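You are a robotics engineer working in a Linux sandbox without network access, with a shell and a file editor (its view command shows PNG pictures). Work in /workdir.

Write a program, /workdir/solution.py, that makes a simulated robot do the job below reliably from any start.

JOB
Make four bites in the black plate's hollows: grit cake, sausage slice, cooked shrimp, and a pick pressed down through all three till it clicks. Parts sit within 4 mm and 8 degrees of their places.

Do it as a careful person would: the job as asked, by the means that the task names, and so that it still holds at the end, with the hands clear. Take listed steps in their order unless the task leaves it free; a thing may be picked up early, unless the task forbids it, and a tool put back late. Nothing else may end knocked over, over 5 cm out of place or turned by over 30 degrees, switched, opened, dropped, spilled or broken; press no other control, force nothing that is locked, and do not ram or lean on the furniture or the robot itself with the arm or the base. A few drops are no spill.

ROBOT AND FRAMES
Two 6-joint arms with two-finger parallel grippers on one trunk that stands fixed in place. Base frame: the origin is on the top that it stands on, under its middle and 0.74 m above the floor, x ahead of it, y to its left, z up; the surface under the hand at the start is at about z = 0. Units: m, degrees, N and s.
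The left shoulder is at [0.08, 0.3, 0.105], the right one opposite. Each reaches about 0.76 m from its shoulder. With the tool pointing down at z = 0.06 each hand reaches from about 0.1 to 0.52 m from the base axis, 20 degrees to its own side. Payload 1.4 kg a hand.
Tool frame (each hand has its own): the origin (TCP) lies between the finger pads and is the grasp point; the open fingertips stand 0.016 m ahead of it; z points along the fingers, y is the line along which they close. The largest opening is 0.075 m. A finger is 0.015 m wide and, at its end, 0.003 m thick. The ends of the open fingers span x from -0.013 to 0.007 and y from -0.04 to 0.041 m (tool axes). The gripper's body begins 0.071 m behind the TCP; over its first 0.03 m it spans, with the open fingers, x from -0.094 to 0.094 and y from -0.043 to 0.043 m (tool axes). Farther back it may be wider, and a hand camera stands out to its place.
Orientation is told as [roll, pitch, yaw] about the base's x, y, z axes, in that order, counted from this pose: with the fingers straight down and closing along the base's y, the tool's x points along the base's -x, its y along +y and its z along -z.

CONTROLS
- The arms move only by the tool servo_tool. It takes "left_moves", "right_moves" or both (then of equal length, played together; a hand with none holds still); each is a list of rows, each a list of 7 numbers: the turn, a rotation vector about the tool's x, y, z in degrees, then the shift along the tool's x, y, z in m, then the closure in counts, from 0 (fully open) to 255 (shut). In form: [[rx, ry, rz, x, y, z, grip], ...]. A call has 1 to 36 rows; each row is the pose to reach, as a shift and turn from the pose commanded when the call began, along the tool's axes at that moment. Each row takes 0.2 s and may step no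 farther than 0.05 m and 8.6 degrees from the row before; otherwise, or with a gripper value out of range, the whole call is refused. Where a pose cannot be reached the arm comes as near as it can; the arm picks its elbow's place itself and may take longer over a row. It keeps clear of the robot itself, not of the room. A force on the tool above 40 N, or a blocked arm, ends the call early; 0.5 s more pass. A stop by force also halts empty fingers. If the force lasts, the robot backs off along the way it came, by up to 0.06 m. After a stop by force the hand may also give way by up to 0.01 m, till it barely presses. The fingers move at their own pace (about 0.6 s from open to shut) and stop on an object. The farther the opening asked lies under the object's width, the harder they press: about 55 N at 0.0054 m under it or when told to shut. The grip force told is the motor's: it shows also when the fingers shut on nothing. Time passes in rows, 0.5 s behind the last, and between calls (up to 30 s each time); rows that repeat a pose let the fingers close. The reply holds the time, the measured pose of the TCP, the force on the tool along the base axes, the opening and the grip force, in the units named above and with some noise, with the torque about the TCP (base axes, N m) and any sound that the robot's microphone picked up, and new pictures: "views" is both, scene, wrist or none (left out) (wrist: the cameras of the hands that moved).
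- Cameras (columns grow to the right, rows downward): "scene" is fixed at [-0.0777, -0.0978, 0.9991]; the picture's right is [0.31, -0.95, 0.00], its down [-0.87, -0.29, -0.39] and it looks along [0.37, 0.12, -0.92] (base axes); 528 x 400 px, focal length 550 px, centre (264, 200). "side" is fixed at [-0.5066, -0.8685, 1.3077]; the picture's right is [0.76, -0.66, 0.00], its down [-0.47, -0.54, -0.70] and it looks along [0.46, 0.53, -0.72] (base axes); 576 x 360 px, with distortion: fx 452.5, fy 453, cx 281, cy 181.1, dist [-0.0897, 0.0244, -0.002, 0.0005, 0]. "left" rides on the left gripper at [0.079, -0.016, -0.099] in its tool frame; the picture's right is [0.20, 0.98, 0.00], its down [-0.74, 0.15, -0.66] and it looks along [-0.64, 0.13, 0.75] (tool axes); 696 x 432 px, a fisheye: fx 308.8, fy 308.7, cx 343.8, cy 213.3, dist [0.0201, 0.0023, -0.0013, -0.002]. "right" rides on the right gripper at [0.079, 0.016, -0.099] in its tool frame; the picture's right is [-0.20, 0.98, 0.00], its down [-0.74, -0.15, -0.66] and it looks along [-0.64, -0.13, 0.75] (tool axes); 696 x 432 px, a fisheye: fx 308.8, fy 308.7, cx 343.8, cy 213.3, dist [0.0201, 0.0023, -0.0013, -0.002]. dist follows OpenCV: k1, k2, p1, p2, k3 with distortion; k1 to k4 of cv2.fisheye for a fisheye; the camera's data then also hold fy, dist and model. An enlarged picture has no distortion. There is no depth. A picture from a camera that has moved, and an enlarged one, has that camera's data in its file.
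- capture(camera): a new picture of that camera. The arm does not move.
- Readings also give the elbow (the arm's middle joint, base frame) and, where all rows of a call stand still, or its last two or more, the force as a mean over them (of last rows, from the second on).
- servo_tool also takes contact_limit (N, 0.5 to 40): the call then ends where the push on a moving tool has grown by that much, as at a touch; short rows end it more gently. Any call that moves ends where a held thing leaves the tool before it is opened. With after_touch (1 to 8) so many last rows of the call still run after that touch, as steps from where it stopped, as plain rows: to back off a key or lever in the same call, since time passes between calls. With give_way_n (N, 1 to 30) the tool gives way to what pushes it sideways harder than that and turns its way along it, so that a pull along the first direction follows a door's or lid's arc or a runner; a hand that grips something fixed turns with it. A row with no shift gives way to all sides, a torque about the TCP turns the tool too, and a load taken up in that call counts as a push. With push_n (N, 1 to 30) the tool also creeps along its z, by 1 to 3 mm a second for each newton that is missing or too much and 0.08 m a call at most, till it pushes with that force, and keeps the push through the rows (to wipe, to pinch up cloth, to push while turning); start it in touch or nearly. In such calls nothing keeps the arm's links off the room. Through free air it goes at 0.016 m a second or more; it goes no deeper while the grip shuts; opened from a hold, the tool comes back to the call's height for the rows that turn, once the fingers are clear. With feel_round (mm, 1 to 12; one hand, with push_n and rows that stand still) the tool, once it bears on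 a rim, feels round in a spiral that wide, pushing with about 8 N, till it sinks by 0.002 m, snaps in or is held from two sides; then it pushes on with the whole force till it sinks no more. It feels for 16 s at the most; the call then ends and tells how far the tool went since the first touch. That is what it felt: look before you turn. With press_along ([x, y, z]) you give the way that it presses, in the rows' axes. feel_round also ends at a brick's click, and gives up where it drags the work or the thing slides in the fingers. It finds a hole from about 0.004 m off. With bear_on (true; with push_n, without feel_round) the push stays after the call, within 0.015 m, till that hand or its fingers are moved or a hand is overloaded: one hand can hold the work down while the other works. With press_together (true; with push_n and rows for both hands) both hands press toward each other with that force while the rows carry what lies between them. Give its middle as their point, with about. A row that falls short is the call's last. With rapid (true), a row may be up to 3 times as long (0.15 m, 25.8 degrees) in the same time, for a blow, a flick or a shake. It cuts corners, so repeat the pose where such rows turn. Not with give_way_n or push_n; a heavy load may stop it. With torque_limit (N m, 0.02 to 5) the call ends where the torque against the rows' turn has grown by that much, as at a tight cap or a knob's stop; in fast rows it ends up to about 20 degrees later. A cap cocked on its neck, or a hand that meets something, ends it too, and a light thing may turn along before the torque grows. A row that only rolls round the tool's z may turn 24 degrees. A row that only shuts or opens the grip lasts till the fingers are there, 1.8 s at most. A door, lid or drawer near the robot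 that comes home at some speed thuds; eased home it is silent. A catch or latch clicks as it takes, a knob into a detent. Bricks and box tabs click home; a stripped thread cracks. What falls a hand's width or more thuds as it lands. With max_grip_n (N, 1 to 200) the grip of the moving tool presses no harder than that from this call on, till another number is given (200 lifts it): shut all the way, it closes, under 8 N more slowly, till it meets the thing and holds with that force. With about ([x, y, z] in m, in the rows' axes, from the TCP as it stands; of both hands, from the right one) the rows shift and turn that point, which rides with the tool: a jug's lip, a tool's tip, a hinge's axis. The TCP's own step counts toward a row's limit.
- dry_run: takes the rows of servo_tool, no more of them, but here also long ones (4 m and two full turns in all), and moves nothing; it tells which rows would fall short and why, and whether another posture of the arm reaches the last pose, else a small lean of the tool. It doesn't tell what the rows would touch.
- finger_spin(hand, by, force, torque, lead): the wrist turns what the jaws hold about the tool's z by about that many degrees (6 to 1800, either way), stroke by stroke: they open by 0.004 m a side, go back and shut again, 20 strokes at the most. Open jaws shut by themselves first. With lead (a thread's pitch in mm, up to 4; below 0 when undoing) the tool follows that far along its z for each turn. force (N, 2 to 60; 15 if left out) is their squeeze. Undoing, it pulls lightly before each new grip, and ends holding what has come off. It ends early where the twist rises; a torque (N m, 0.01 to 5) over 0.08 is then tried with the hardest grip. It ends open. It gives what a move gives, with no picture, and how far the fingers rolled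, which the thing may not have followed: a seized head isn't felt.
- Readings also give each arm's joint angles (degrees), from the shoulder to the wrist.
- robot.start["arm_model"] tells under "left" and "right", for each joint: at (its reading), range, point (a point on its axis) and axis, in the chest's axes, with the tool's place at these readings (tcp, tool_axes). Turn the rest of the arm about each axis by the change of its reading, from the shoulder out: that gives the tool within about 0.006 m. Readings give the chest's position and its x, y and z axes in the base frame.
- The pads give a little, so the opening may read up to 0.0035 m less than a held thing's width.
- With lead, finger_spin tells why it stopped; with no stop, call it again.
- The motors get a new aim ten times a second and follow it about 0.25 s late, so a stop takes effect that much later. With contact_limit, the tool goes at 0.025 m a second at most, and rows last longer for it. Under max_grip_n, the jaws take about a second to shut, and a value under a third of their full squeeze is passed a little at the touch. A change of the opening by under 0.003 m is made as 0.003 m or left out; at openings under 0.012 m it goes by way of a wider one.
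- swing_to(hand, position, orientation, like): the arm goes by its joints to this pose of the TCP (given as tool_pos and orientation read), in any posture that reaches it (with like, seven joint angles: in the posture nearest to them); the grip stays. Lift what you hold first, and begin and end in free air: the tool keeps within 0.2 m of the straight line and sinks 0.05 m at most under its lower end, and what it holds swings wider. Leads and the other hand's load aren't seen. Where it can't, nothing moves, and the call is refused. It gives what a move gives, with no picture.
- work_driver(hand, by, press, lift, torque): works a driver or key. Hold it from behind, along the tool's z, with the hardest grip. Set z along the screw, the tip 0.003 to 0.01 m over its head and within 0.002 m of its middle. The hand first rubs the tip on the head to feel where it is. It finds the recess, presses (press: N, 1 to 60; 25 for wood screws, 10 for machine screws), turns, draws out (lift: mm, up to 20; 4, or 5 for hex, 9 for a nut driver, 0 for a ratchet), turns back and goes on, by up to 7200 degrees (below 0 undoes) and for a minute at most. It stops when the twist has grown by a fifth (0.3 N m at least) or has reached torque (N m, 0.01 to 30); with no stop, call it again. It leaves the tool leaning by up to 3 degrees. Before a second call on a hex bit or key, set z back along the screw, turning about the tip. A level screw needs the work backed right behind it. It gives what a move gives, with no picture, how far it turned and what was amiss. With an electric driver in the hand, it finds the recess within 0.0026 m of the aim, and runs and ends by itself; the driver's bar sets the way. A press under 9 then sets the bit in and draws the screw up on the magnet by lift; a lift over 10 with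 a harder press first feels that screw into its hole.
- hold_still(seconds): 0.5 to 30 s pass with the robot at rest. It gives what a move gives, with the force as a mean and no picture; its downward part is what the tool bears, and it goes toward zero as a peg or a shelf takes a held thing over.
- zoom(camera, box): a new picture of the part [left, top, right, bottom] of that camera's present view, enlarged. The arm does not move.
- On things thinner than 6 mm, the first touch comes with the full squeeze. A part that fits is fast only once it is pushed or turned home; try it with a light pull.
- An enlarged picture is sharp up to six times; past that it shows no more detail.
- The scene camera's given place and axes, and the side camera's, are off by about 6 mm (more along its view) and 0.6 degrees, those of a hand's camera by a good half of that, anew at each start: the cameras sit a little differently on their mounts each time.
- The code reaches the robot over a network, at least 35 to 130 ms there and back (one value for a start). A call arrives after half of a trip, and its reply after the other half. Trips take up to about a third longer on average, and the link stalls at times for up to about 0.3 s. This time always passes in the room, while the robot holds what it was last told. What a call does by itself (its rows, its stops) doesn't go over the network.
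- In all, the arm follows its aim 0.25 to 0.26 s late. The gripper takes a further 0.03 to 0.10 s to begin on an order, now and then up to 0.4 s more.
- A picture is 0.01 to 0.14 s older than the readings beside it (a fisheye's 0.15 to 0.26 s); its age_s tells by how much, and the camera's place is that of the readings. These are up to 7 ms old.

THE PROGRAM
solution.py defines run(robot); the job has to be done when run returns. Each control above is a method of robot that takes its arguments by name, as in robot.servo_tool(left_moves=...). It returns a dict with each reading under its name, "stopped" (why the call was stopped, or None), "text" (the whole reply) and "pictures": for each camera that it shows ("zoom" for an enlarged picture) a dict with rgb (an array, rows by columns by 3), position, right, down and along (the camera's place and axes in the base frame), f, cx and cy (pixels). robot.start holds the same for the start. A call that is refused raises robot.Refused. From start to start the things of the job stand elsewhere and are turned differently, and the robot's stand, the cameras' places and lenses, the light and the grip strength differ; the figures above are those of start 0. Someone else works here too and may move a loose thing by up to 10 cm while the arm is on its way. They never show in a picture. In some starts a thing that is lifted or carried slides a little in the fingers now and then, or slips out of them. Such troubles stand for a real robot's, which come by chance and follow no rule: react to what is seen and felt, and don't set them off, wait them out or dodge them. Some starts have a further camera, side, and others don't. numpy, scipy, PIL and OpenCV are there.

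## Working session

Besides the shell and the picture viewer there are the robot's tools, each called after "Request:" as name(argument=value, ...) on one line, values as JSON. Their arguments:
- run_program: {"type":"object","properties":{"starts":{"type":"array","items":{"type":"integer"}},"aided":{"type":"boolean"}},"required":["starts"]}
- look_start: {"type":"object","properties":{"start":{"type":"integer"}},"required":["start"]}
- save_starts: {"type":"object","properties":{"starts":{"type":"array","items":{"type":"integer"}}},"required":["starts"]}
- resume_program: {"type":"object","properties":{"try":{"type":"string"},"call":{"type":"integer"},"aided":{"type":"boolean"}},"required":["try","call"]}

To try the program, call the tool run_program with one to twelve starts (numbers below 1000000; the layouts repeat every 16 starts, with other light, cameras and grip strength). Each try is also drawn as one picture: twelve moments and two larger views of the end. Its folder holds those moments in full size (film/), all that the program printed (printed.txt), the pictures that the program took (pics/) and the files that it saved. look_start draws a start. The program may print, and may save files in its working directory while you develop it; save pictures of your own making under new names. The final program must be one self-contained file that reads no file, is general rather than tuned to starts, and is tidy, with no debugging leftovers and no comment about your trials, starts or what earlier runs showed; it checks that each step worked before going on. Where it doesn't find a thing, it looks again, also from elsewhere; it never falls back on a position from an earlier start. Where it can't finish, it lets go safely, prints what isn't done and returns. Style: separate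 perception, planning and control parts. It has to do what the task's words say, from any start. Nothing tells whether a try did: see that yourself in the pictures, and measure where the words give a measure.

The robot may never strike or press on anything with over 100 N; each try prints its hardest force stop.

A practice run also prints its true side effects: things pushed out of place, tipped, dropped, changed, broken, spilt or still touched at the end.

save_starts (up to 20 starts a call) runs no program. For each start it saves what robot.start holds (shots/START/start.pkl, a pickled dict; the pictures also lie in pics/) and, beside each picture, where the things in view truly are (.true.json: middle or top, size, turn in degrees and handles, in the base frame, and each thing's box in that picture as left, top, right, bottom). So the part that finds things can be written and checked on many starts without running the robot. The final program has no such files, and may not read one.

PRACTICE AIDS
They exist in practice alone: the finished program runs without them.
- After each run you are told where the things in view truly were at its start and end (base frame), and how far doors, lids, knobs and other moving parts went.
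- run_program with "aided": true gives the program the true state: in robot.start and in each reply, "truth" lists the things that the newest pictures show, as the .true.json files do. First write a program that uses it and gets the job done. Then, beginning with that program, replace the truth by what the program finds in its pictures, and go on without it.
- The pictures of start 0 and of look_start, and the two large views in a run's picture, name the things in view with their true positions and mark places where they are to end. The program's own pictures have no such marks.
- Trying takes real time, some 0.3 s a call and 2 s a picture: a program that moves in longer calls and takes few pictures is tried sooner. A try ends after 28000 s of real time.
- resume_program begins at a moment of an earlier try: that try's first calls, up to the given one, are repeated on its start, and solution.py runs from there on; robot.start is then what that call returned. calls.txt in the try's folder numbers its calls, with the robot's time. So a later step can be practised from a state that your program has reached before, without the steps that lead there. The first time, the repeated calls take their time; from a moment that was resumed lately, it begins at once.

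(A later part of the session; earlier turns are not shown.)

```bash
cd /workdir; cat src/c1_kinematics.py src/c2_room.py src/c3_world.py src/c4_moves.py
```

```text
# ======================================================================================== planning

HAND_WEIGHT = np.array([-0.03, 0, -0.1])  # where it acts, in tool axes
SAG = np.array([0, 1.6, -0.7, 6.5, 9.8, 0]) * DEG  # of each joint, for a metre of that weight's lever


class Kinematics:
    """One arm. Its angles are azimuth, shoulder, elbow, wrist pitch, wrist yaw and roll.

    forward and inverse go by the maker's model, as the readings do; tool and solve add the arm's own errors.
    """

    def __init__(self, model, chest):
        moving = np.ptp(model["range"], axis=1) > 0
        points = np.array(model["point"])[moving] + chest
        axes = np.array(model["axis"])[moving]
        tool = frame(np.add(model["tcp"], chest), turn(turn_vector(np.transpose(model["tool_axes"]))))
        wrist = points[5] + axes[5] * ((points[4] - points[5]) @ axes[5])
        self.base = points[0] * [1, 1, 0]
        self.shoulder = np.linalg.norm((points[1] - self.base)[:2]), points[1, 2]
        self.links = np.linalg.norm(np.diff([*points[1:4], wrist], axis=0), axis=1)
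        self.hand = tool[:3, :3].T @ (origin(tool) - wrist)
        self.set_errors(USUAL_ERRORS[:6], USUAL_ERRORS[6:12])
        angles = self.inverse(tool)
        signs = np.sign(np.sum(self.jacobian(angles)[3:].T * axes, axis=1))
        travel = (np.array(model["range"]).T - model["at"])[:, moving] * DEG
        self.low, self.high = np.sort(angles + signs * travel, axis=0)

    @staticmethod
    def bearings(azimuth):
        cos, sin = np.cos(azimuth), np.sin(azimuth)
        return np.stack([cos, sin, 0 * cos], -1), np.stack([-sin, cos, 0 * cos], -1)

    def chain(self, angles):
        """The tool's pose, the joints (shoulder, elbow, forearm's end, wrist) and the wrist's outward side."""
        out, across = self.bearings(angles[..., 0])
        joints = [self.base + self.shoulder[0] * out + self.shoulder[1] * UP]
        for index, length in enumerate(self.links):
            pitch = angles[..., 1:index + 2].sum(-1, keepdims=True)
            along = np.sin(pitch) * out + np.cos(pitch) * UP
            joints.append(joints[-1] + length * along)
        normal = np.cos(pitch) * out - np.sin(pitch) * UP
        yaw, roll = angles[..., 4:5], angles[..., 5:6]
        z = np.cos(yaw) * along + np.sin(yaw) * across
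        x = np.cos(roll) * normal - np.sin(roll) * np.cross(z, normal)
        axes = np.stack([x, np.cross(z, x), z], -1)
        return frame(joints[-1] + axes @ self.hand, axes), joints, -normal

    def forward(self, angles):
        return self.chain(angles)[0]

    def inverse(self, tool):
        """The angles for tool poses; NaN where the arm is too short."""
        x, y, z = (tool[..., :3, index] for index in range(3))
        wrist = origin(tool) - tool[..., :3, :3] @ self.hand - self.base
        azimuth = np.arctan2(wrist[..., 1], wrist[..., 0])
        out, across = self.bearings(azimuth)
        pitch = np.arctan2(np.sum(z * out, -1), z[..., 2]) % (2 * np.pi)
        upper, fore, last = self.links
        reach = np.sum(wrist * out, -1) - last * np.sin(pitch) - self.shoulder[0]
        rise = wrist[..., 2] - last * np.cos(pitch) - self.shoulder[1]
        cosine = (reach ** 2 + rise ** 2 - upper ** 2 - fore ** 2) / (2 * upper * fore)
        elbow = np.arccos(np.where(abs(cosine) < 1, cosine, np.nan))
        shoulder = np.arctan2(reach, rise) - np.arctan2(fore * np.sin(elbow), upper + fore * cosine)
        normal = np.cos(pitch)[..., None] * out - np.sin(pitch)[..., None] * UP
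        return np.stack([azimuth, shoulder, elbow, pitch - shoulder - elbow, np.arcsin(np.sum(z * across, -1)),
                         np.arctan2(np.sum(normal * y, -1), np.sum(normal * x, -1))], -1)

    def jacobian(self, angles):
        return difference(self.forward(angles + 1e-5 * np.eye(6)), self.forward(angles)).T / 1e-5

    def set_errors(self, offsets, foot_step):
        self.offsets, self.stand = offsets, nudged(frame(self.base), foot_step) @ frame(-self.base)

    def sag(self, angles):
        tool, joints, outward = self.chain(angles)
        weight, across = origin(tool @ frame(HAND_WEIGHT)), self.bearings(angles[..., 0])[1]
        levers = [np.sum(np.cross(joint - weight, UP) * axis, -1) for joint, axis in zip(joints, [across] * 3 + [outward])]
        return SAG * np.stack([0 * levers[0], *levers, 0 * levers[0]], -1)

    def true(self, read):
        return read + self.offsets + self.sag(read)

    def tool(self, read):
        """Where the tool truly is at these readings."""
        return self.stand @ self.forward(self.true(read))

    def solve(self, tool):
        """The readings at which the tool is truly at this pose."""
        read = self.inverse(inverse(self.stand) @ tool) - self.offsets
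        return read - self.sag(read)

    def margin(self, angles):
        """How far the nearest joint is from its end; negative out of reach."""
        return np.nan_to_num(np.minimum(angles - self.low, self.high - angles).min(-1), nan=-1.0)


Prism = namedtuple("Prism", "pose half corner")

# Balls that stand in for the left hand: x, y, z in tool axes, radius, wanted clearance. A finger's y counts from its pad.
FINGER_BALLS = np.array([
    [0.004, 0.002, 0.014, 0.002, 0.002], [-0.005, 0.002, 0.014, 0.002, 0.002], [0.003, 0.004, 0.003, 0.004, 0.008],
    [-0.016, 0.004, 0.002, 0.004, 0.008], [0.0, 0.006, -0.018, 0.007, 0.015], [-0.03, 0.006, -0.02, 0.007, 0.015],
    [-0.005, 0.012, -0.04, 0.012, 0.02], [-0.028, 0.011, -0.04, 0.011, 0.02], [-0.05, 0.01, -0.04, 0.011, 0.02],
    [-0.01, 0.026, -0.065, 0.018, 0.025], [-0.044, 0.026, -0.065, 0.018, 0.025], [-0.078, 0.026, -0.065, 0.018, 0.025],
    [-0.078, 0.004, -0.064, 0.016, 0.025]])
BODY_BALLS = np.array([
    [-0.044, 0, -0.09, 0.048, 0.025], [-0.044, 0, -0.14, 0.035, 0.025], [-0.044, 0, -0.18, 0.04, 0.025],
    [0.015, 0, -0.115, 0.015, 0.025], [0.05, -0.005, -0.11, 0.016, 0.025], [0.088, -0.016, -0.108, 0.02, 0.025]])
CLUTTER_HEIGHT = 0.12
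LEAST_ROOM = 0.2
JOINT_MARGIN = 3 * DEG


def block(pose, length, width, height, corner=0.0):
    """A box with rounded upright edges that stands on pose."""
    return Prism(pose @ frame([0, 0, height / 2]), np.array([length, width, height]) / 2, corner)


def post(pose, radius, height):
    return block(pose, 2 * radius, 2 * radius, height, radius)


def upright_distance(flat, upright):
    return np.hypot(np.maximum(flat, 0), np.maximum(upright, 0)) + np.minimum(np.maximum(flat, upright), 0)


def robot_prisms(arms, own=None):
    """The mast, both arms' feet and, but for the one that moves, the arms as they are parked."""
    feet = [level(apply(arm.stand, arm.base) * [1, 1, 0]) for arm in arms]
    mast = level(np.mean([origin(foot) - arm.base for arm, foot in zip(arms, feet)], axis=0))
    prisms = [post(mast, 0.055, 0.05), post(mast, 0.04, 0.11), post(mast @ frame(axes=turn([0, -15 * DEG, 0])), 0.03, 0.8)]
    for arm, foot in zip(arms, feet):
        prisms += [block(foot, 0.072, 0.2, 0.006), post(foot, 0.04, 0.11)]
        if arm is not own:
            prisms += [post(shifted(foot, 0.05 * UP), 0.055, 0.1), post(shifted(foot, 0.15 * UP), 0.11, 0.3)]
    return prisms


def prism_distance(prisms, points):
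    """From points to the nearest prism."""
    nearest = np.inf
    for pose, half, corner in prisms:
        beyond = abs(apply(inverse(pose), points)) - half
        flat = upright_distance(beyond[..., 0] + corner, beyond[..., 1] + corner) - corner
        nearest = np.minimum(nearest, upright_distance(flat, beyond[..., 2]))
    return nearest


class Space:
    """What one arm must keep clear of.

    clutter is a top view of the distance to things that are no part of the job; shunned are postures that went badly.
    """

    def __init__(self, kinematics, prisms, clutter=None, shunned=()):
        self.kinematics, self.prisms, self.clutter, self.shunned = kinematics, prisms, clutter, shunned

    def balls(self, angles, opening, load):
        """Centres for each posture, radii and wanted clearances; then shoulder and elbow."""
        tool, joints, outward = self.kinematics.chain(self.kinematics.true(angles))
        finger = FINGER_BALLS + [0, opening / 2, 0, 0, 0]
        body = BODY_BALLS * [1, np.sign(self.kinematics.base[1]), 1, 1, 1]
        hand = np.vstack([finger, finger * [1, -1, 1, 1, 1], body, *load])
        _, elbow, fore, wrist = joints
        arm = np.stack([wrist + 0.062 * outward, fore, *np.linspace(fore, elbow, 5)[1:]], -2)
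        sizes = np.vstack([hand[:, 3:], np.tile([0.043, 0.025], (arm.shape[-2], 1))])
        centres = apply(self.kinematics.stand, np.concatenate([apply(tool, hand[:, :3]), arm], -2))
        return centres, sizes[:, 0], sizes[:, 1], apply(self.kinematics.stand, joints[:2])

    def rate(self, angles, opening, load=()):
        """For each posture the room at its tightest spot (1 is ample) and a cost for being near things."""
        room, cost = np.full(len(angles), -1.0), np.full(len(angles), np.inf)
        within = self.kinematics.margin(angles) > JOINT_MARGIN
        if within.any():
            centres, radii, wanted, (shoulder, elbow) = self.balls(angles[within], opening, load)
            distance = np.minimum(prism_distance(self.prisms, centres), centres[..., 2])
            upper, from_shoulder = (elbow - shoulder)[:, None], centres[:, :-4] - shoulder[:, None]
            share = np.clip(np.sum(from_shoulder * upper, -1) / np.sum(upper ** 2, -1), 0, 1)
            to_upper_arm = np.linalg.norm(from_shoulder - share[..., None] * upper, axis=-1) - 0.046
            distance[:, :-4] = np.minimum(distance[:, :-4], to_upper_arm)
            room[within] = ((distance - radii) / wanted).min(-1)
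            cost[within] = 4 * np.clip(1 - room[within], 0, None) ** 2
            if self.clutter is not None:
                aside = sample(self.clutter, TopView.cells(centres), 1.0)
                free = upright_distance(aside, centres[..., 2] - CLUTTER_HEIGHT) - radii
                cost[within] += np.clip((0.02 - free.min(-1)) / 0.05, 0, 2)
        return room, cost


def parked(kinematics):
    """The arm folded up high and turned to its own side."""
    return np.array([100 * np.sign(kinematics.base[1]), -20, 90, 70, 0, 0]) * DEG


def lookout(kinematics, azimuth):
    """A posture from which the hand's camera looks down on the table; azimuth counts towards the arm's own side."""
    side = np.sign(kinematics.base[1])
    return np.array([azimuth * side, -20 * DEG, 95 * DEG, 95 * DEG, 0, 90 * DEG * side])


def raised(kinematics, angles, height):
    """A posture with the tool higher up, leaning outward as far as the joints ask."""
    tool = kinematics.tool(angles)
    _, across = kinematics.bearings(angles[0])
    steps = np.array([np.r_[height * UP, -lean * DEG * across] for lean in range(0, 60, 5)])
    postures = kinematics.solve(nudged(tool, steps))
    return postures[kinematics.margin(postures) > 2 * JOINT_MARGIN][:1]


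def plan_route(space, start, goal, opening, load, barred_leg):
    """Postures that lead from start to goal by straight lines in the joints, or None.

    barred_leg tells the first leg of a route that the robot itself would not allow, if any.
    """
    kinematics = space.kinematics
    ends = np.array([start, goal])
    postures = [ends] + [raised(kinematics, end, height) for end in ends for height in (0.035, 0.07, 0.13)]
    postures += [[[azimuth, -15 * DEG, elbow * DEG, 70 * DEG, 0, roll]] for elbow in (85, 105)
                 for azimuth, roll in (*ends[:, [0, 5]], ends[:, [0, 5]].mean(0))]
    postures = np.vstack(postures)
    least = min(LEAST_ROOM, space.rate(ends, opening, load)[0].clip(-0.9).min() - 0.05)
    costs = np.zeros((len(postures),) * 2)
    for first, second in itertools.combinations(range(len(postures)), 2):
        span = np.linalg.norm((postures[second] - postures[first]) * [1, 1, 1, 0.6, 0.5, 0.4])
        line = np.linspace(postures[first], postures[second], 4 + int(span / 0.06))[1:-1]
        room, cost = space.rate(line, opening, load)
        if room.min() > least:
            costs[first, second] = 0.1 + span + cost.max() + cost.mean()
        if second == 1 and room.min() > 1 and cost.max() == 0 and barred_leg(ends) is None:
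            return ends
    for _ in range(20):
        _, before = dijkstra(costs, directed=False, indices=1, return_predecessors=True)
        if before[0] < 0:
            break
        route = [0]
        while route[-1] != 1:
            route.append(before[route[-1]])
        leg = barred_leg(postures[route])
        if leg is None:
            return postures[route]
        costs[tuple(sorted(route[leg:leg + 2]))] = 0
    return None


class World:
    """What is known of the table, in the scene camera's reckoning. A bite's parts have their poses in its hollow's frame."""

    def __init__(self, arms):
        self.arms = arms
        self.plate, self.card, self.clutter = None, None, None
        self.loose, self.stands, self.spots = [], [], []
        self.bites = [[] for _ in HOLLOWS]
        self.shunned = {arm: [] for arm in arms}

    def site(self, hollow):
        return self.plate @ frame(HOLLOWS[hollow])

    def stack(self, hollow):
        return [Part(part.kind, self.site(hollow) @ part.pose) for part in self.bites[hollow]]

    def placed(self):
        return [part for hollow in range(len(HOLLOWS)) for part in self.stack(hollow)]

    def lacking(self, kind):
        return [hollow for hollow, bite in enumerate(self.bites) if len(bite) <= KINDS.index(kind)]

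    def next_step(self):
        """The kind of part that the card asks for next and the hollows that it may go to; None when all is done."""
        for kind, hollows in STEPS:
            waiting = [hollow for hollow in self.lacking(kind) if hollow in hollows]
            if waiting:
                return kind, waiting
        return None

    def on_plate(self, part):
        return rounded_box(*origin(inverse(self.plate) @ part.pose)[:2], *PLATE_SIZE[:2] / 2, PLATE_CORNER) < 0

    def goal(self, kind, hollow):
        """A pick goes over the holes beneath it; a slice half way between the cake's hole and the hollow's middle."""
        holes = [origin(part.pose) for part in self.bites[hollow][:2]]
        marks = {PICK: holes, SAUSAGE: [*holes[:1], UP]}.get(kind) or [UP]
        return self.site(hollow) @ level([*np.mean(marks, axis=0)[:2], kind.seat], SHRIMP_TURN)

    def prisms(self, but=None, slack=0.003):
        """All things on the table but one, those that are less well known taken as wider by slack."""
        card = self.card @ frame(axes=turn([0, CARD_LEAN, 0])) @ frame([0.1, 0, 0])
        prisms = [block(card, 0.2 + 2 * slack, CARD_WIDTH + 2 * slack, CARD_LENGTH),
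                  block(self.card @ frame([WALL_BEHIND_CARD + 0.5, 0, 0]), 1, 3, 1),
                  block(self.plate, *PLATE_SIZE, PLATE_CORNER), *self.stands]
        prisms += [post(part.pose, part.kind.radius + slack, part.kind.height) for part in self.loose if part is not but]
        return prisms + [post(part.pose, part.kind.radius, part.kind.height) for part in self.placed()]

    def space(self, kinematics, but=None, slack=0.003):
        return Space(kinematics, self.prisms(but, slack) + robot_prisms(self.arms, kinematics), self.clutter, self.shunned[kinematics])

    def map_table(self, tops):
        """Notes the holder and tray, the clutter and the free spots from top views, of which the first is the newest."""
        bare = tops[0].bare()
        self.stands = [stand for stand in self.stands if not sample(np.uint8(bare), TopView.cells(origin(stand.pose)[None]), 0)]
        for part in self.loose:
            foot = level(origin(part.pose) * [1, 1, 0])
            if part.kind in STANDS and not self.on_plate(part) and all(apart(foot, stand.pose) > 0.01 for stand in self.stands):
                self.stands.append(post(foot, *STANDS[part.kind]))
        distance = prism_distance(self.prisms() + robot_prisms(self.arms), tops[0].points)
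        clear = np.uint8((distance < 0.045) | np.any([top.bare() for top in tops], axis=0) | ~np.any([top.seen for top in tops], axis=0))
        outside, inside = (cv2.distanceTransform(mask, cv2.DIST_L2, 5) for mask in (clear, 1 - clear))
        self.clutter = np.minimum(outside - inside, 1000) * TopView.STEP
        free = np.minimum(cv2.distanceTransform(np.uint8(bare), cv2.DIST_L2, 5) * TopView.STEP, distance)
        between_arms = (abs(tops[0].points[..., 1]) < 0.3) & (abs(tops[0].points[..., 0] - 0.25) < 0.2)
        self.spots = [origin(pose) for pose, _ in tops[0].peaks([free * between_arms], 0.04, 0.07)]


LEANS = np.array([-35, -28, -20, -10, 0, 7, 15, 22, 29, 35, 40, 44, 48]) * DEG
SPINS = np.arange(0, 360, 10) * DEG
SHRIMP_MIDDLE = np.array([0.0008, 0.0019, 0])
SHRIMP_PINCH = 65 * DEG  # the line along which it is closed on best
PLAY_TO_TAKE, PLAY_TO_LEAVE = 0.018, 0.012  # of the open fingers
NO_WAY = 100.0

# An arm takes a part with the tool at grip, in the part's frame; it goes to a hollow, or first to a spot on the table.
Move = namedtuple("Move", "cost arm part grip hollow spot")


def grips(kind):
    """The tool's poses on a part, for each lean and spin."""
    axes = turn(np.outer(SPINS, UP)) @ turn(np.outer(-LEANS, [0, 1, 0]))[:, None] @ FINGERS_DOWN
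    lowest = (axes @ (FINGER * [1, 0, 1] - PAD_POINT).T)[..., 2, :].min(-1)
    return frame(np.multiply.outer(kind.clearance - lowest, UP) - axes @ PAD_POINT + SHRIMP_MIDDLE * (kind is SHRIMP), axes)


def grip_costs(kind):
    costs = ((LEANS[:, None] - kind.lean) / (30 * DEG)) ** 2 + 0 * SPINS
    if kind is SHRIMP:
        askew = abs(wrap(2 * (SPINS + 90 * DEG - SHRIMP_PINCH))) / 2
        costs += np.where(askew < 26 * DEG, (askew / (25 * DEG)) ** 2, np.inf)
    return costs


def hover(tool, kind):
    """Above this pose of the tool, and so far on that the camera sees past a held part."""
    ahead = unit(np.cross(tool[..., :3, 1], UP))
    lean = np.sum(ahead * tool[..., :3, 2], -1, keepdims=True)
    return shifted(tool, kind.lift * UP + np.clip(0.012 - 0.06 * lean, 0, None) * ahead)


def posture_costs(space, tools, kind, play):
    """What it costs to have the hand at these poses and above them: nearness to things and to the arm's limits."""
    total = 0
    for poses in (tools, hover(tools, kind)):
        angles = space.kinematics.solve(poses).reshape(-1, 6)
        room, cost = space.rate(angles, kind.width + play)
        ease = np.minimum(space.kinematics.margin(angles), 0.6 * np.nan_to_num(angles[:, 2] - 5 * DEG))
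        cost += np.clip(1 - ease / (15 * DEG), 0, None) ** 2 + 0.5 * angles[:, 4] ** 2 + 0.02 * angles[:, 5] ** 2
        for other in space.shunned:
            cost += 3 / (1 + np.sum((angles - other) ** 2, 1) / (15 * DEG) ** 2)
        total = total + np.where((room > LEAST_ROOM) & (ease > 5 * DEG), cost, np.inf)
    return total.reshape(tools.shape[:-2])


def best_grip(kind, taking, leaving):
    """The cheapest grip that serves at both ends, and its cost. A round part may be left at any spin."""
    costs = grip_costs(kind) + taking + (leaving if kind is SHRIMP else leaving.min(1, keepdims=True))
    return min(costs.min(), NO_WAY), grips(kind)[np.unravel_index(costs.argmin(), costs.shape)]


def choose_move(world, arms, kind, hollows, busy=None):
    """The next part for one of these hollows, chosen so that the other hollows can be served as well."""
    parts = [part for part in world.loose if part.kind is kind]
    lacking = world.lacking(kind)[:len(parts)]
    strays = [part for part in parts if world.on_plate(part)]
    if strays:
        parts, lacking = strays[:1], [min(hollows, key=lambda hollow: apart(world.site(hollow), strays[0].pose))]
    moves = {}
    for arm in arms:
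        space = world.space(arm.kinematics, *strays[:1])
        leaving = [posture_costs(space, world.goal(kind, hollow) @ grips(kind), kind, PLAY_TO_LEAVE) for hollow in lacking]
        for row, part in enumerate(parts):
            taking = posture_costs(world.space(arm.kinematics, part), part.pose @ grips(kind), kind, PLAY_TO_TAKE)
            for column, hollow in enumerate(lacking):
                cost, grip = best_grip(kind, taking, leaving[column])
                if (row, column) not in moves or cost < moves[row, column].cost:
                    moves[row, column] = Move(cost, arm, part, grip, hollow, None)
    costs = np.array([moves[pair].cost for pair in sorted(moves)]).reshape(len(parts), len(lacking))
    paired = [moves[pair] for pair in zip(*linear_sum_assignment(costs))]
    return min((move for move in paired if move.hollow in hollows), default=None,
               key=lambda move: move.cost + (move.arm is not busy))


def choose_relay(world, arms, move):
    """Where no grip takes a part to its hollow: the best move to a spot from which one does."""
    part, kind = move.part, move.part.kind
    spaces = [world.space(arm.kinematics, part) for arm in arms]

    def tables(pose, play):
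        return [posture_costs(space, pose @ grips(kind), kind, play) for space in spaces]

    taking, leaving = tables(part.pose, PLAY_TO_TAKE), tables(world.goal(kind, move.hollow), PLAY_TO_LEAVE)
    best = move
    for spot in [origin(part.pose), *world.spots]:
        between = tables(level(spot), PLAY_TO_TAKE)
        for steps in range(0, len(SPINS), 2 if kind is SHRIMP else len(SPINS)):
            turned = np.roll(between, -steps, axis=2)
            onward = min(best_grip(kind, *ends)[0] for ends in zip(turned, leaving))
            for arm, *ends in zip(arms, taking, turned):
                cost, grip = best_grip(kind, *ends)
                if cost + onward < best.cost:
                    best = Move(cost + onward, arm, part, grip, None, level(spot, SPINS[steps]))
    return best


def choose_release(space, kind, goal, in_hand):
    """The goal, spun to suit the arm if the part is round; None if the arm cannot leave it there."""
    goals = goal @ level([0, 0, 0], SPINS[:1] if kind is SHRIMP else SPINS)
    costs = posture_costs(space, goals @ inverse(in_hand), kind, PLAY_TO_LEAVE)
    return goals[costs.argmin()] if np.isfinite(costs.min()) else None


def sits_well(seen, meant, site):
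    """Whether a part lies safely within the job's limits, and so that a pick will pass."""
    return apart(seen.pose, site) < 0.0025 and apart(seen.pose, meant.pose) < 0.002 and (
        abs(wrap(heading(seen.pose) - heading(meant.pose))) < 5 * DEG)


def load_balls(kind, in_hand):
    """Balls that stand in for a held part."""
    radius = min(kind.radius, kind.height / 2)
    heights = np.linspace(radius, kind.height - radius, int(np.ceil(kind.height / radius / 2)))
    centres = np.unique(np.vstack([ring(kind.radius - radius, height, 8) for height in heights]), axis=0)
    return [[*centre, radius, 0.012] for centre in apply(in_hand, centres)]


def calibration_postures(space, plate, count=7):
    """Postures, as unlike each other as may be, from which the hand's camera sees much of the plate."""
    kinematics, chance = space.kinematics, np.random.default_rng(0)
    along, distance, lean, side, spin = chance.uniform(
        [-0.12, 0.08, -10 * DEG, -20 * DEG, -90 * DEG], [0.12, 0.16, 30 * DEG, 20 * DEG, 90 * DEG], (400, 5)).T
    points = apply(plate, np.outer(along, [1, 0, 0]) + PLATE_SIZE[2] * UP)
    azimuth = np.arctan2(*(points - kinematics.base).T[1::-1])
    axes = Rotation.from_euler("ZYX", np.column_stack([azimuth, -lean, side])).as_matrix() @ turn(np.outer(spin, UP)) @ FINGERS_DOWN
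    postures = kinematics.solve(frame(points - distance[:, None] * axes[:, :, 2], axes))
    postures = postures[(space.rate(postures, FULL_OPENING)[0] > 1) & (postures[:, 2] > 25 * DEG)]
    if len(postures) < count:
        return postures
    scaled = postures / postures.std(0)
    chosen = [np.linalg.norm(scaled - scaled.mean(0), axis=1).argmin()]
    while len(chosen) < count:
        chosen.append(np.linalg.norm(scaled[:, None] - scaled[chosen], axis=2).min(1).argmax())
    return postures[sorted(chosen, key=lambda index: postures[index, 5])]
```

```bash
cd /workdir; cat dev/trace.py dev/log.py; head -30 runs/026_start1/trace.txt; head -30 runs/026_start1/calls.txt | cut -c1-200
```

```text
# ---- dev trace
_KN={'grit cake':CAKE,'sausage slice':SAUSAGE,'cooked shrimp':SHRIMP,'bamboo pick':PICK}
_U=np.array([1e3,1e3,1e3,1/DEG,1/DEG,1/DEG]);_G={}
def _f(x,n=1): return '['+' '.join('%.*f'%(n,v) for v in np.ravel(x))+']'
def P(*a):
    open('trace.txt','a').write('%d %.0f '%(_G['r'].n,_G['r'].clock)+' '.join(map(str,a))+'\n')
def _keep(tag,view,**k):
    LOG.append(dict(tag=tag,n=_G['r'].n,pose=view.pose,hidden=np.packbits(view.hidden),truth=_G['r'].truth,**k))
def _wrapf(name,after):
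    f=globals()[name]
    def g(*a,**k):
        r=f(*a,**k);after(r,*a,**k);return r
    globals()[name]=g
def _wrapm(cls,name,after=None,before=None):
    f=getattr(cls,name)
    def g(*a,**k):
        if before: before(*a,**k)
        r=f(*a,**k)
        if after: after(r,*a,**k)
        return r
    setattr(cls,name,g)
def _true(kind,pose):
    """truth of the nearest such part relative to the true plate, in my plate frame; and mine"""
    T=_G['r'].truth;W=_G['job'].world
    if not T or W.plate is None: return ''
    for t in T:
        if 'plate' in t['name']: _G['plate']=level([*t['centre'][:2],0],(t['yaw']%180-180)*DEG)
    C=[t for t in T if _KN.get(t['name']) is kind]
    if not C or 'plate' not in _G: return ''
    mine=inverse(W.plate)@pose;loc=[apply(inverse(_G['plate']),[*t['centre'][:2],t['foot_top_z'][0]]) for t in C];i=np.argmin([np.linalg.norm(l-origin(mine)) for l in loc])
    return 'vs true %s tilt %s'%(_f((origin(mine)-loc[i])*1e3),C[i].get('tilt'))+(' yaw %.0f'%(wrap(heading(mine)-C[i]['yaw']*DEG+heading(_G['plate']))/DEG) if kind is SHRIMP else '')
def _mp(r,view,part,reach,*a,**k):
    if reach==0.008 and r.score<0.6: return
    P('  measure',part.kind.name[:4],_f(origin(r.pose),3),'d',_f((difference(r.pose,part.pose)*_U)[[0,1,2,5]]),'sup %.2f'%r.score,'cand %.2f'%part.score,_true(r.kind,r.pose));_keep('part',view,kind=part.kind.name,prior=part.pose,reach=reach,result=r.pose,score=r.score)
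def _mh(r,view,part,tool):
    P('  held',part.kind.name[:4],'d(tool)',_f(difference(inverse(tool)@r.pose,inverse(tool)@part.pose)*_U),'sup %.2f'%r.score,'tilt %.1f'%(tilt(r.pose)/DEG),'grip %.1f'%max(a.squeeze for a in _G['job'].arms),_true(r.kind,r.pose));_keep('held',view,kind=part.kind.name,prior=part.pose,tool=tool,result=r.pose,score=r.score)
def _ml(r,view,plate):
    P('  plate d',_f(difference(r.pose,plate)*_U),'sup %.2f'%r.support);_keep('plate',view,prior=plate,result=r.pose)
_wrapf('measure_part',_mp);_wrapf('measure_held',_mh);_wrapf('measure_plate',_ml)
_wrapf('calibrate',lambda r,s,K,m,p,l:P('calib',_f(r[2]),'plate d',_f(difference(r[1],p)*_U),'off',_f(K.offsets/DEG)))
_wrapm(Arm,'settle',lambda r,a,*b,**k:P('  settle',_f(r*_U),'calls',_G['r'].n-_G['n0']),lambda *a,**k:_G.update(n0=_G['r'].n))
def _fo(r,a,*b,**k):
    if _G.get('settling'): _G['hist'].append((_f((a.aim-a.angles)/DEG,2),_f((b[0][-1]-a.angles)/DEG,2),_f(a.way,0),_f(_G['r'].last[a.name+'_ft_force'])))
_wrapm(Arm,'follow',_fo)
def _se(r,a,*b,**k):
    _G['settling']=False
    if len(_G['hist'])>6:
        P('     angles',_f(a.angles/DEG,0))
        for h in _G['hist']: P('     aim-read %s goal-read %s way %s F %s'%h)
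_wrapm(Arm,'settle',_se,lambda *a,**k:_G.update(settling=True,hist=[]))
_wrapm(Arm,'first_barred',lambda r,a,q:r is None or P('  BARRED',a.name,r,'of',len(q),_f(q[r]/DEG,0),'%.3f'%a.opening))
_wrapm(Arm,'snapshot',lambda r,a:a.calibrated or LOG.append(dict(tag='cal',n=_G['r'].n,arm=a.name,angles=r.angles,opening=r.opening,mount=a.mount,plate=_G['job'].world.plate)))
_wrapm(Arm,'shut',lambda r,a,f:P('  shut %.4f %.1f N'%(a.opening,a.squeeze)))
_wrapm(Arm,'press',lambda r,a,t,f:P('  press',r,_f(difference(a.tool,t)*_U),'calls',_G['r'].n-_G['n0']),lambda a,t,f:(_G.update(n0=_G['r'].n),P('  before press',_f(difference(a.tool,t)*_U))))
_wrapm(Job,'choose',lambda m,*a:P('MOVE',m.part.kind.name,m.arm.name,_f(origin(m.part.pose),3),'->',m.hollow if m.spot is None else _f(origin(m.spot),3),'cost %.1f lean %.0f'%(m.cost,np.arccos(-m.grip[2,2])/DEG)))
def _sv(r,j):
    W=j.world;P('survey plate',_f(origin(W.plate),3),'%.1f'%(heading(W.plate)/DEG),'card',_f(origin(W.card),3),[sum(p.kind is k for p in W.loose) for k in KINDS],'spots',len(W.spots))
    cv2.imwrite('clutter%d.png'%_G['r'].n,np.uint8(np.clip(128+W.clutter*2000,0,255)).T[::-1,::-1])
_wrapm(Job,'survey',_sv)
def _ins(r,j,arm,part,h):
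    if h is not None and len(j.world.bites[h])>KINDS.index(part.kind): p=j.world.bites[h][-1].pose;P('PLACED',part.kind.name,h,_f(origin(p)*1e3),'%.1f'%((heading(p)-SHRIMP_TURN)/DEG) if part.kind is SHRIMP else '')
    else: P('LEFT LOOSE',part.kind.name,h)
_wrapm(Job,'inspect',_ins)
_wrapm(Job,'__init__',lambda r,j,robot:(_G.update(job=j),LOG.append(dict(tag='start',n=0,start={k:v for k,v in robot.start.items() if k!='pictures'}))))
_si=Setback.__init__
def _sb(s,m): _si(s,m);P(type(s).__name__.upper(),m)
Setback.__init__=_sb
_run=run
def run(robot):
    _G['r']=r=Spy(robot);t0=time.time()
    try: _run(r)
    except Exception: traceback.print_exc();P(traceback.format_exc())
    finally: save();print('calls',r.n,'clock',r.clock,'real %.0f cpu %.0f'%(time.time()-t0,time.process_time()))
MOST_SETBACKS=6


# ---- dev
import pickle, time, os, traceback
np.set_printoptions(suppress=True, linewidth=200, precision=3)
LOG = []
class Spy:
    def __init__(s, robot):
        s.r = robot; s.start = robot.start; s.Refused = robot.Refused; s.clock = 0; s.truth = robot.start.get('truth'); s.n = 0; s.last = robot.start
    def __getattr__(s, name):
        f = getattr(s.r, name)
        def call(**k):
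            r = f(**k); s.n += 1; s.clock = r.get('clock', s.clock); s.last = r
            if r.get('truth'): s.truth = r['truth']
            x = [x for x in r['text'].split('\n') if not x.startswith(('left_', 'right_', 'chest', 'clock', 'taken')) and 'joints allow' not in x and 'times;' not in x and 'stops so far' not in x and not x.startswith('stopped in')]
            if (x or r['stopped']) and name != 'dry_run': print('  !!', s.n, s.clock, name, x, r['stopped'])
            return r
        return call
def save(): pickle.dump(LOG, open('log.pkl', 'wb'))
6 13   measure pick [0.378 -0.368 0.005] d [0.5 -0.5 0.0 0.0] sup 0.91 cand 1.00 vs true [2.8 46.8 0.0] tilt 3
7 13   measure pick [0.333 -0.362 0.005] d [0.0 0.9 0.0 0.0] sup 0.91 cand 1.00 vs true [-1.5 1.1 0.0] tilt 3
8 13   measure saus [0.383 0.262 -0.000] d [-0.3 0.9 -0.3 0.0] sup 0.90 cand 1.00 vs true [2.7 -2.5 -0.3] tilt 0
9 13   measure grit [0.059 0.132 -0.001] d [-3.2 1.8 -0.7 0.0] sup 0.94 cand 1.00 vs true [1.9 0.4 -0.7] tilt 0
10 13   measure grit [0.131 0.024 -0.001] d [-2.3 1.8 -0.8 -0.0] sup 0.91 cand 1.00 vs true [0.9 -0.3 -0.8] tilt 0
11 13   measure pick [0.242 -0.350 0.005] d [0.6 1.0 0.1 -0.0] sup 0.91 cand 1.00 vs true [-0.7 2.2 0.1] tilt 3
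12 13   measure grit [0.277 0.241 -0.001] d [-0.3 0.6 -1.1 0.0] sup 0.91 cand 1.00 vs true [1.8 -1.1 -1.1] tilt 0
13 13   measure grit [0.396 0.147 -0.001] d [-0.8 1.2 -1.0 -0.0] sup 0.89 cand 1.00 vs true [0.9 -2.7 -1.0] tilt 0
14 13   measure saus [0.467 0.239 -0.000] d [-1.6 0.8 -0.4 0.0] sup 0.92 cand 1.00 vs true [2.3 -3.4 -0.4] tilt 0
15 13   measure saus [0.124 -0.077 0.000] d [-0.1 -1.0 0.0 0.0] sup 0.63 cand 0.99 vs true [-0.3 -0.2 0.0] tilt 0
16 13   measure pick [0.287 -0.356 0.005] d [1.1 -0.6 0.0 0.0] sup 0.89 cand 0.99 vs true [-0.6 1.7 0.0] tilt 3
17 13   measure saus [0.131 -0.172 -0.000] d [-2.0 -1.5 -0.1 0.0] sup 0.84 cand 0.99 vs true [-0.3 -0.2 -0.1] tilt 0
18 13   measure shri [0.407 -0.054 0.004] d [0.8 -1.1 0.1 3.3] sup 0.91 cand 0.78 vs true [-1.9 -2.3 0.1] tilt 0 yaw 0
19 13   measure shri [0.414 -0.131 0.004] d [0.5 0.8 0.2 -1.2] sup 0.89 cand 0.73 vs true [-0.3 -1.2 0.2] tilt 0 yaw 1
20 13   measure shri [0.422 -0.209 0.004] d [-0.5 -0.2 0.3 2.1] sup 0.88 cand 0.70 vs true [-0.8 -0.3 0.3] tilt 0 yaw 1
22 13   measure shri [0.400 0.023 0.004] d [-0.4 -0.9 0.4 -2.6] sup 0.88 cand 0.66 vs true [-0.7 -0.4 0.4] tilt 0 yaw 0
27 13 survey plate [0.265 -0.087 0.000] -92.0 card [0.482 -0.060 0.000] [4, 3, 4, 4] spots 12
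49 42   BARRED right 30 of 36 [-85 -19 91 74 3 15] 0.075
50 42   BARRED right 30 of 36 [-85 -19 91 74 3 15] 0.075
51 42   BARRED right 30 of 36 [-85 -19 89 70 0 15] 0.075
52 42   BARRED right 30 of 36 [-85 -19 94 70 0 15] 0.075
53 42   BARRED right 15 of 36 [-88 -15 86 73 2 12] 0.075
54 42   BARRED right 15 of 36 [-88 -17 81 80 2 12] 0.075
55 42   BARRED right 33 of 36 [-88 -21 91 73 2 12] 0.075
56 42   BARRED right 33 of 36 [-88 -21 90 73 2 12] 0.075
57 42   BARRED right 20 of 36 [-87 -15 85 70 0 13] 0.075
58 42   BARRED right 15 of 36 [-88 -15 104 73 2 12] 0.075
59 42   BARRED right 20 of 36 [-87 -15 90 70 0 13] 0.075
60 42   BARRED right 33 of 36 [-88 -19 92 70 0 12] 0.075
61 42   BARRED right 20 of 36 [-86 -17 81 76 -0 13] 0.075
1 0.8 s swing_to
2 6.3 s servo_tool
3 7.1 s swing_to
4 12.7 s servo_tool
5 12.7 s capture
6 15.3 s zoom
7 15.3 s zoom
8 15.4 s zoom
9 15.5 s zoom
10 15.6 s zoom
11 15.6 s zoom
12 15.7 s zoom
13 15.8 s zoom
14 15.9 s zoom
15 15.9 s zoom
16 16.0 s zoom
17 16.1 s zoom
18 16.2 s zoom
19 16.3 s zoom
20 16.4 s zoom
21 16.5 s zoom
22 16.6 s zoom
23 16.8 s zoom
24 16.9 s zoom
25 17.0 s zoom
26 17.1 s zoom
27 17.1 s zoom
28 18.5 s dry_run
29 24.3 s servo_tool
30 24.3 s zoom
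```

```bash
cd /workdir; cat runs/026_start1/printed.txt | head -30; sed -n 28,60p runs/026_start1/calls.txt; ls runs/026_start1; cat dev/build.sh; cat dev/ed.py
```

```text
Setback: the right arm has no free way.
Setback: the right arm has no free way.
Setback: the right arm has no free way.
Setback: the right arm has no free way.
Setback: the right arm has no free way.
Setback: the right arm has no free way.
Traceback (most recent call last):
  File "solution.py", line 1723, in run
    try: _run(r)
         ~~~~^^^
  File "solution.py", line 1630, in run
    job.work()
    ~~~~~~~~^^
  File "solution.py", line 1620, in work
    self.park()
    ~~~~~~~~~^^
  File "solution.py", line 1326, in park
    self.go(self.busy, parked(self.busy.kinematics))
    ~~~~~~~^^^^^^^^^^^^^^^^^^^^^^^^^^^^^^^^^^^^^^^^^
  File "solution.py", line 1320, in go
    raise NoWay(f"the {arm.name} arm has no free way")
<run_path>.NoWay: the right arm has no free way
calls 200 clock 53.1 real 88 cpu 8
28 18.5 s dry_run
29 24.3 s servo_tool
30 24.3 s zoom
31 24.4 s dry_run
32 26.6 s servo_tool
33 26.6 s zoom
34 26.7 s dry_run
35 30.8 s servo_tool
36 30.9 s zoom
37 30.9 s dry_run
38 33.7 s servo_tool
39 33.8 s zoom
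40 34.0 s dry_run
41 36.7 s servo_tool
42 36.8 s zoom
43 37.0 s dry_run
44 40.2 s servo_tool
45 40.2 s zoom
46 40.3 s dry_run
47 42.5 s servo_tool
48 42.5 s zoom
49 42.6 s dry_run
50 42.9 s dry_run
51 42.9 s dry_run
52 43.0 s dry_run
53 43.0 s dry_run
54 43.1 s dry_run
55 43.1 s dry_run
56 43.2 s dry_run
57 43.2 s dry_run
58 43.3 s dry_run
59 43.3 s dry_run
60 43.4 s dry_run
calls.txt
clutter27.png
film
film.png
log.pkl
pics
printed.txt
solution.py
trace.txt
#!/bin/bash
# usage: build.sh [tail files]
cd /workdir; cat src/a_geometry.py src/a2_things.py src/b1_view.py src/b0_shapes.py src/b[2-9]*.py src/c*.py src/d*.py "$@" > ${OUT:-solution.py}
def sub(f,a,b,n=1):
    s=open(f).read(); assert a in s,(f,a); open(f,'w').write(s.replace(a,b,n))
def between(f,a,b,new):
    s=open(f).read();i=s.index(a);j=s.index(b,i) if b else len(s);open(f,'w').write(s[:i]+new+s[j:])
```

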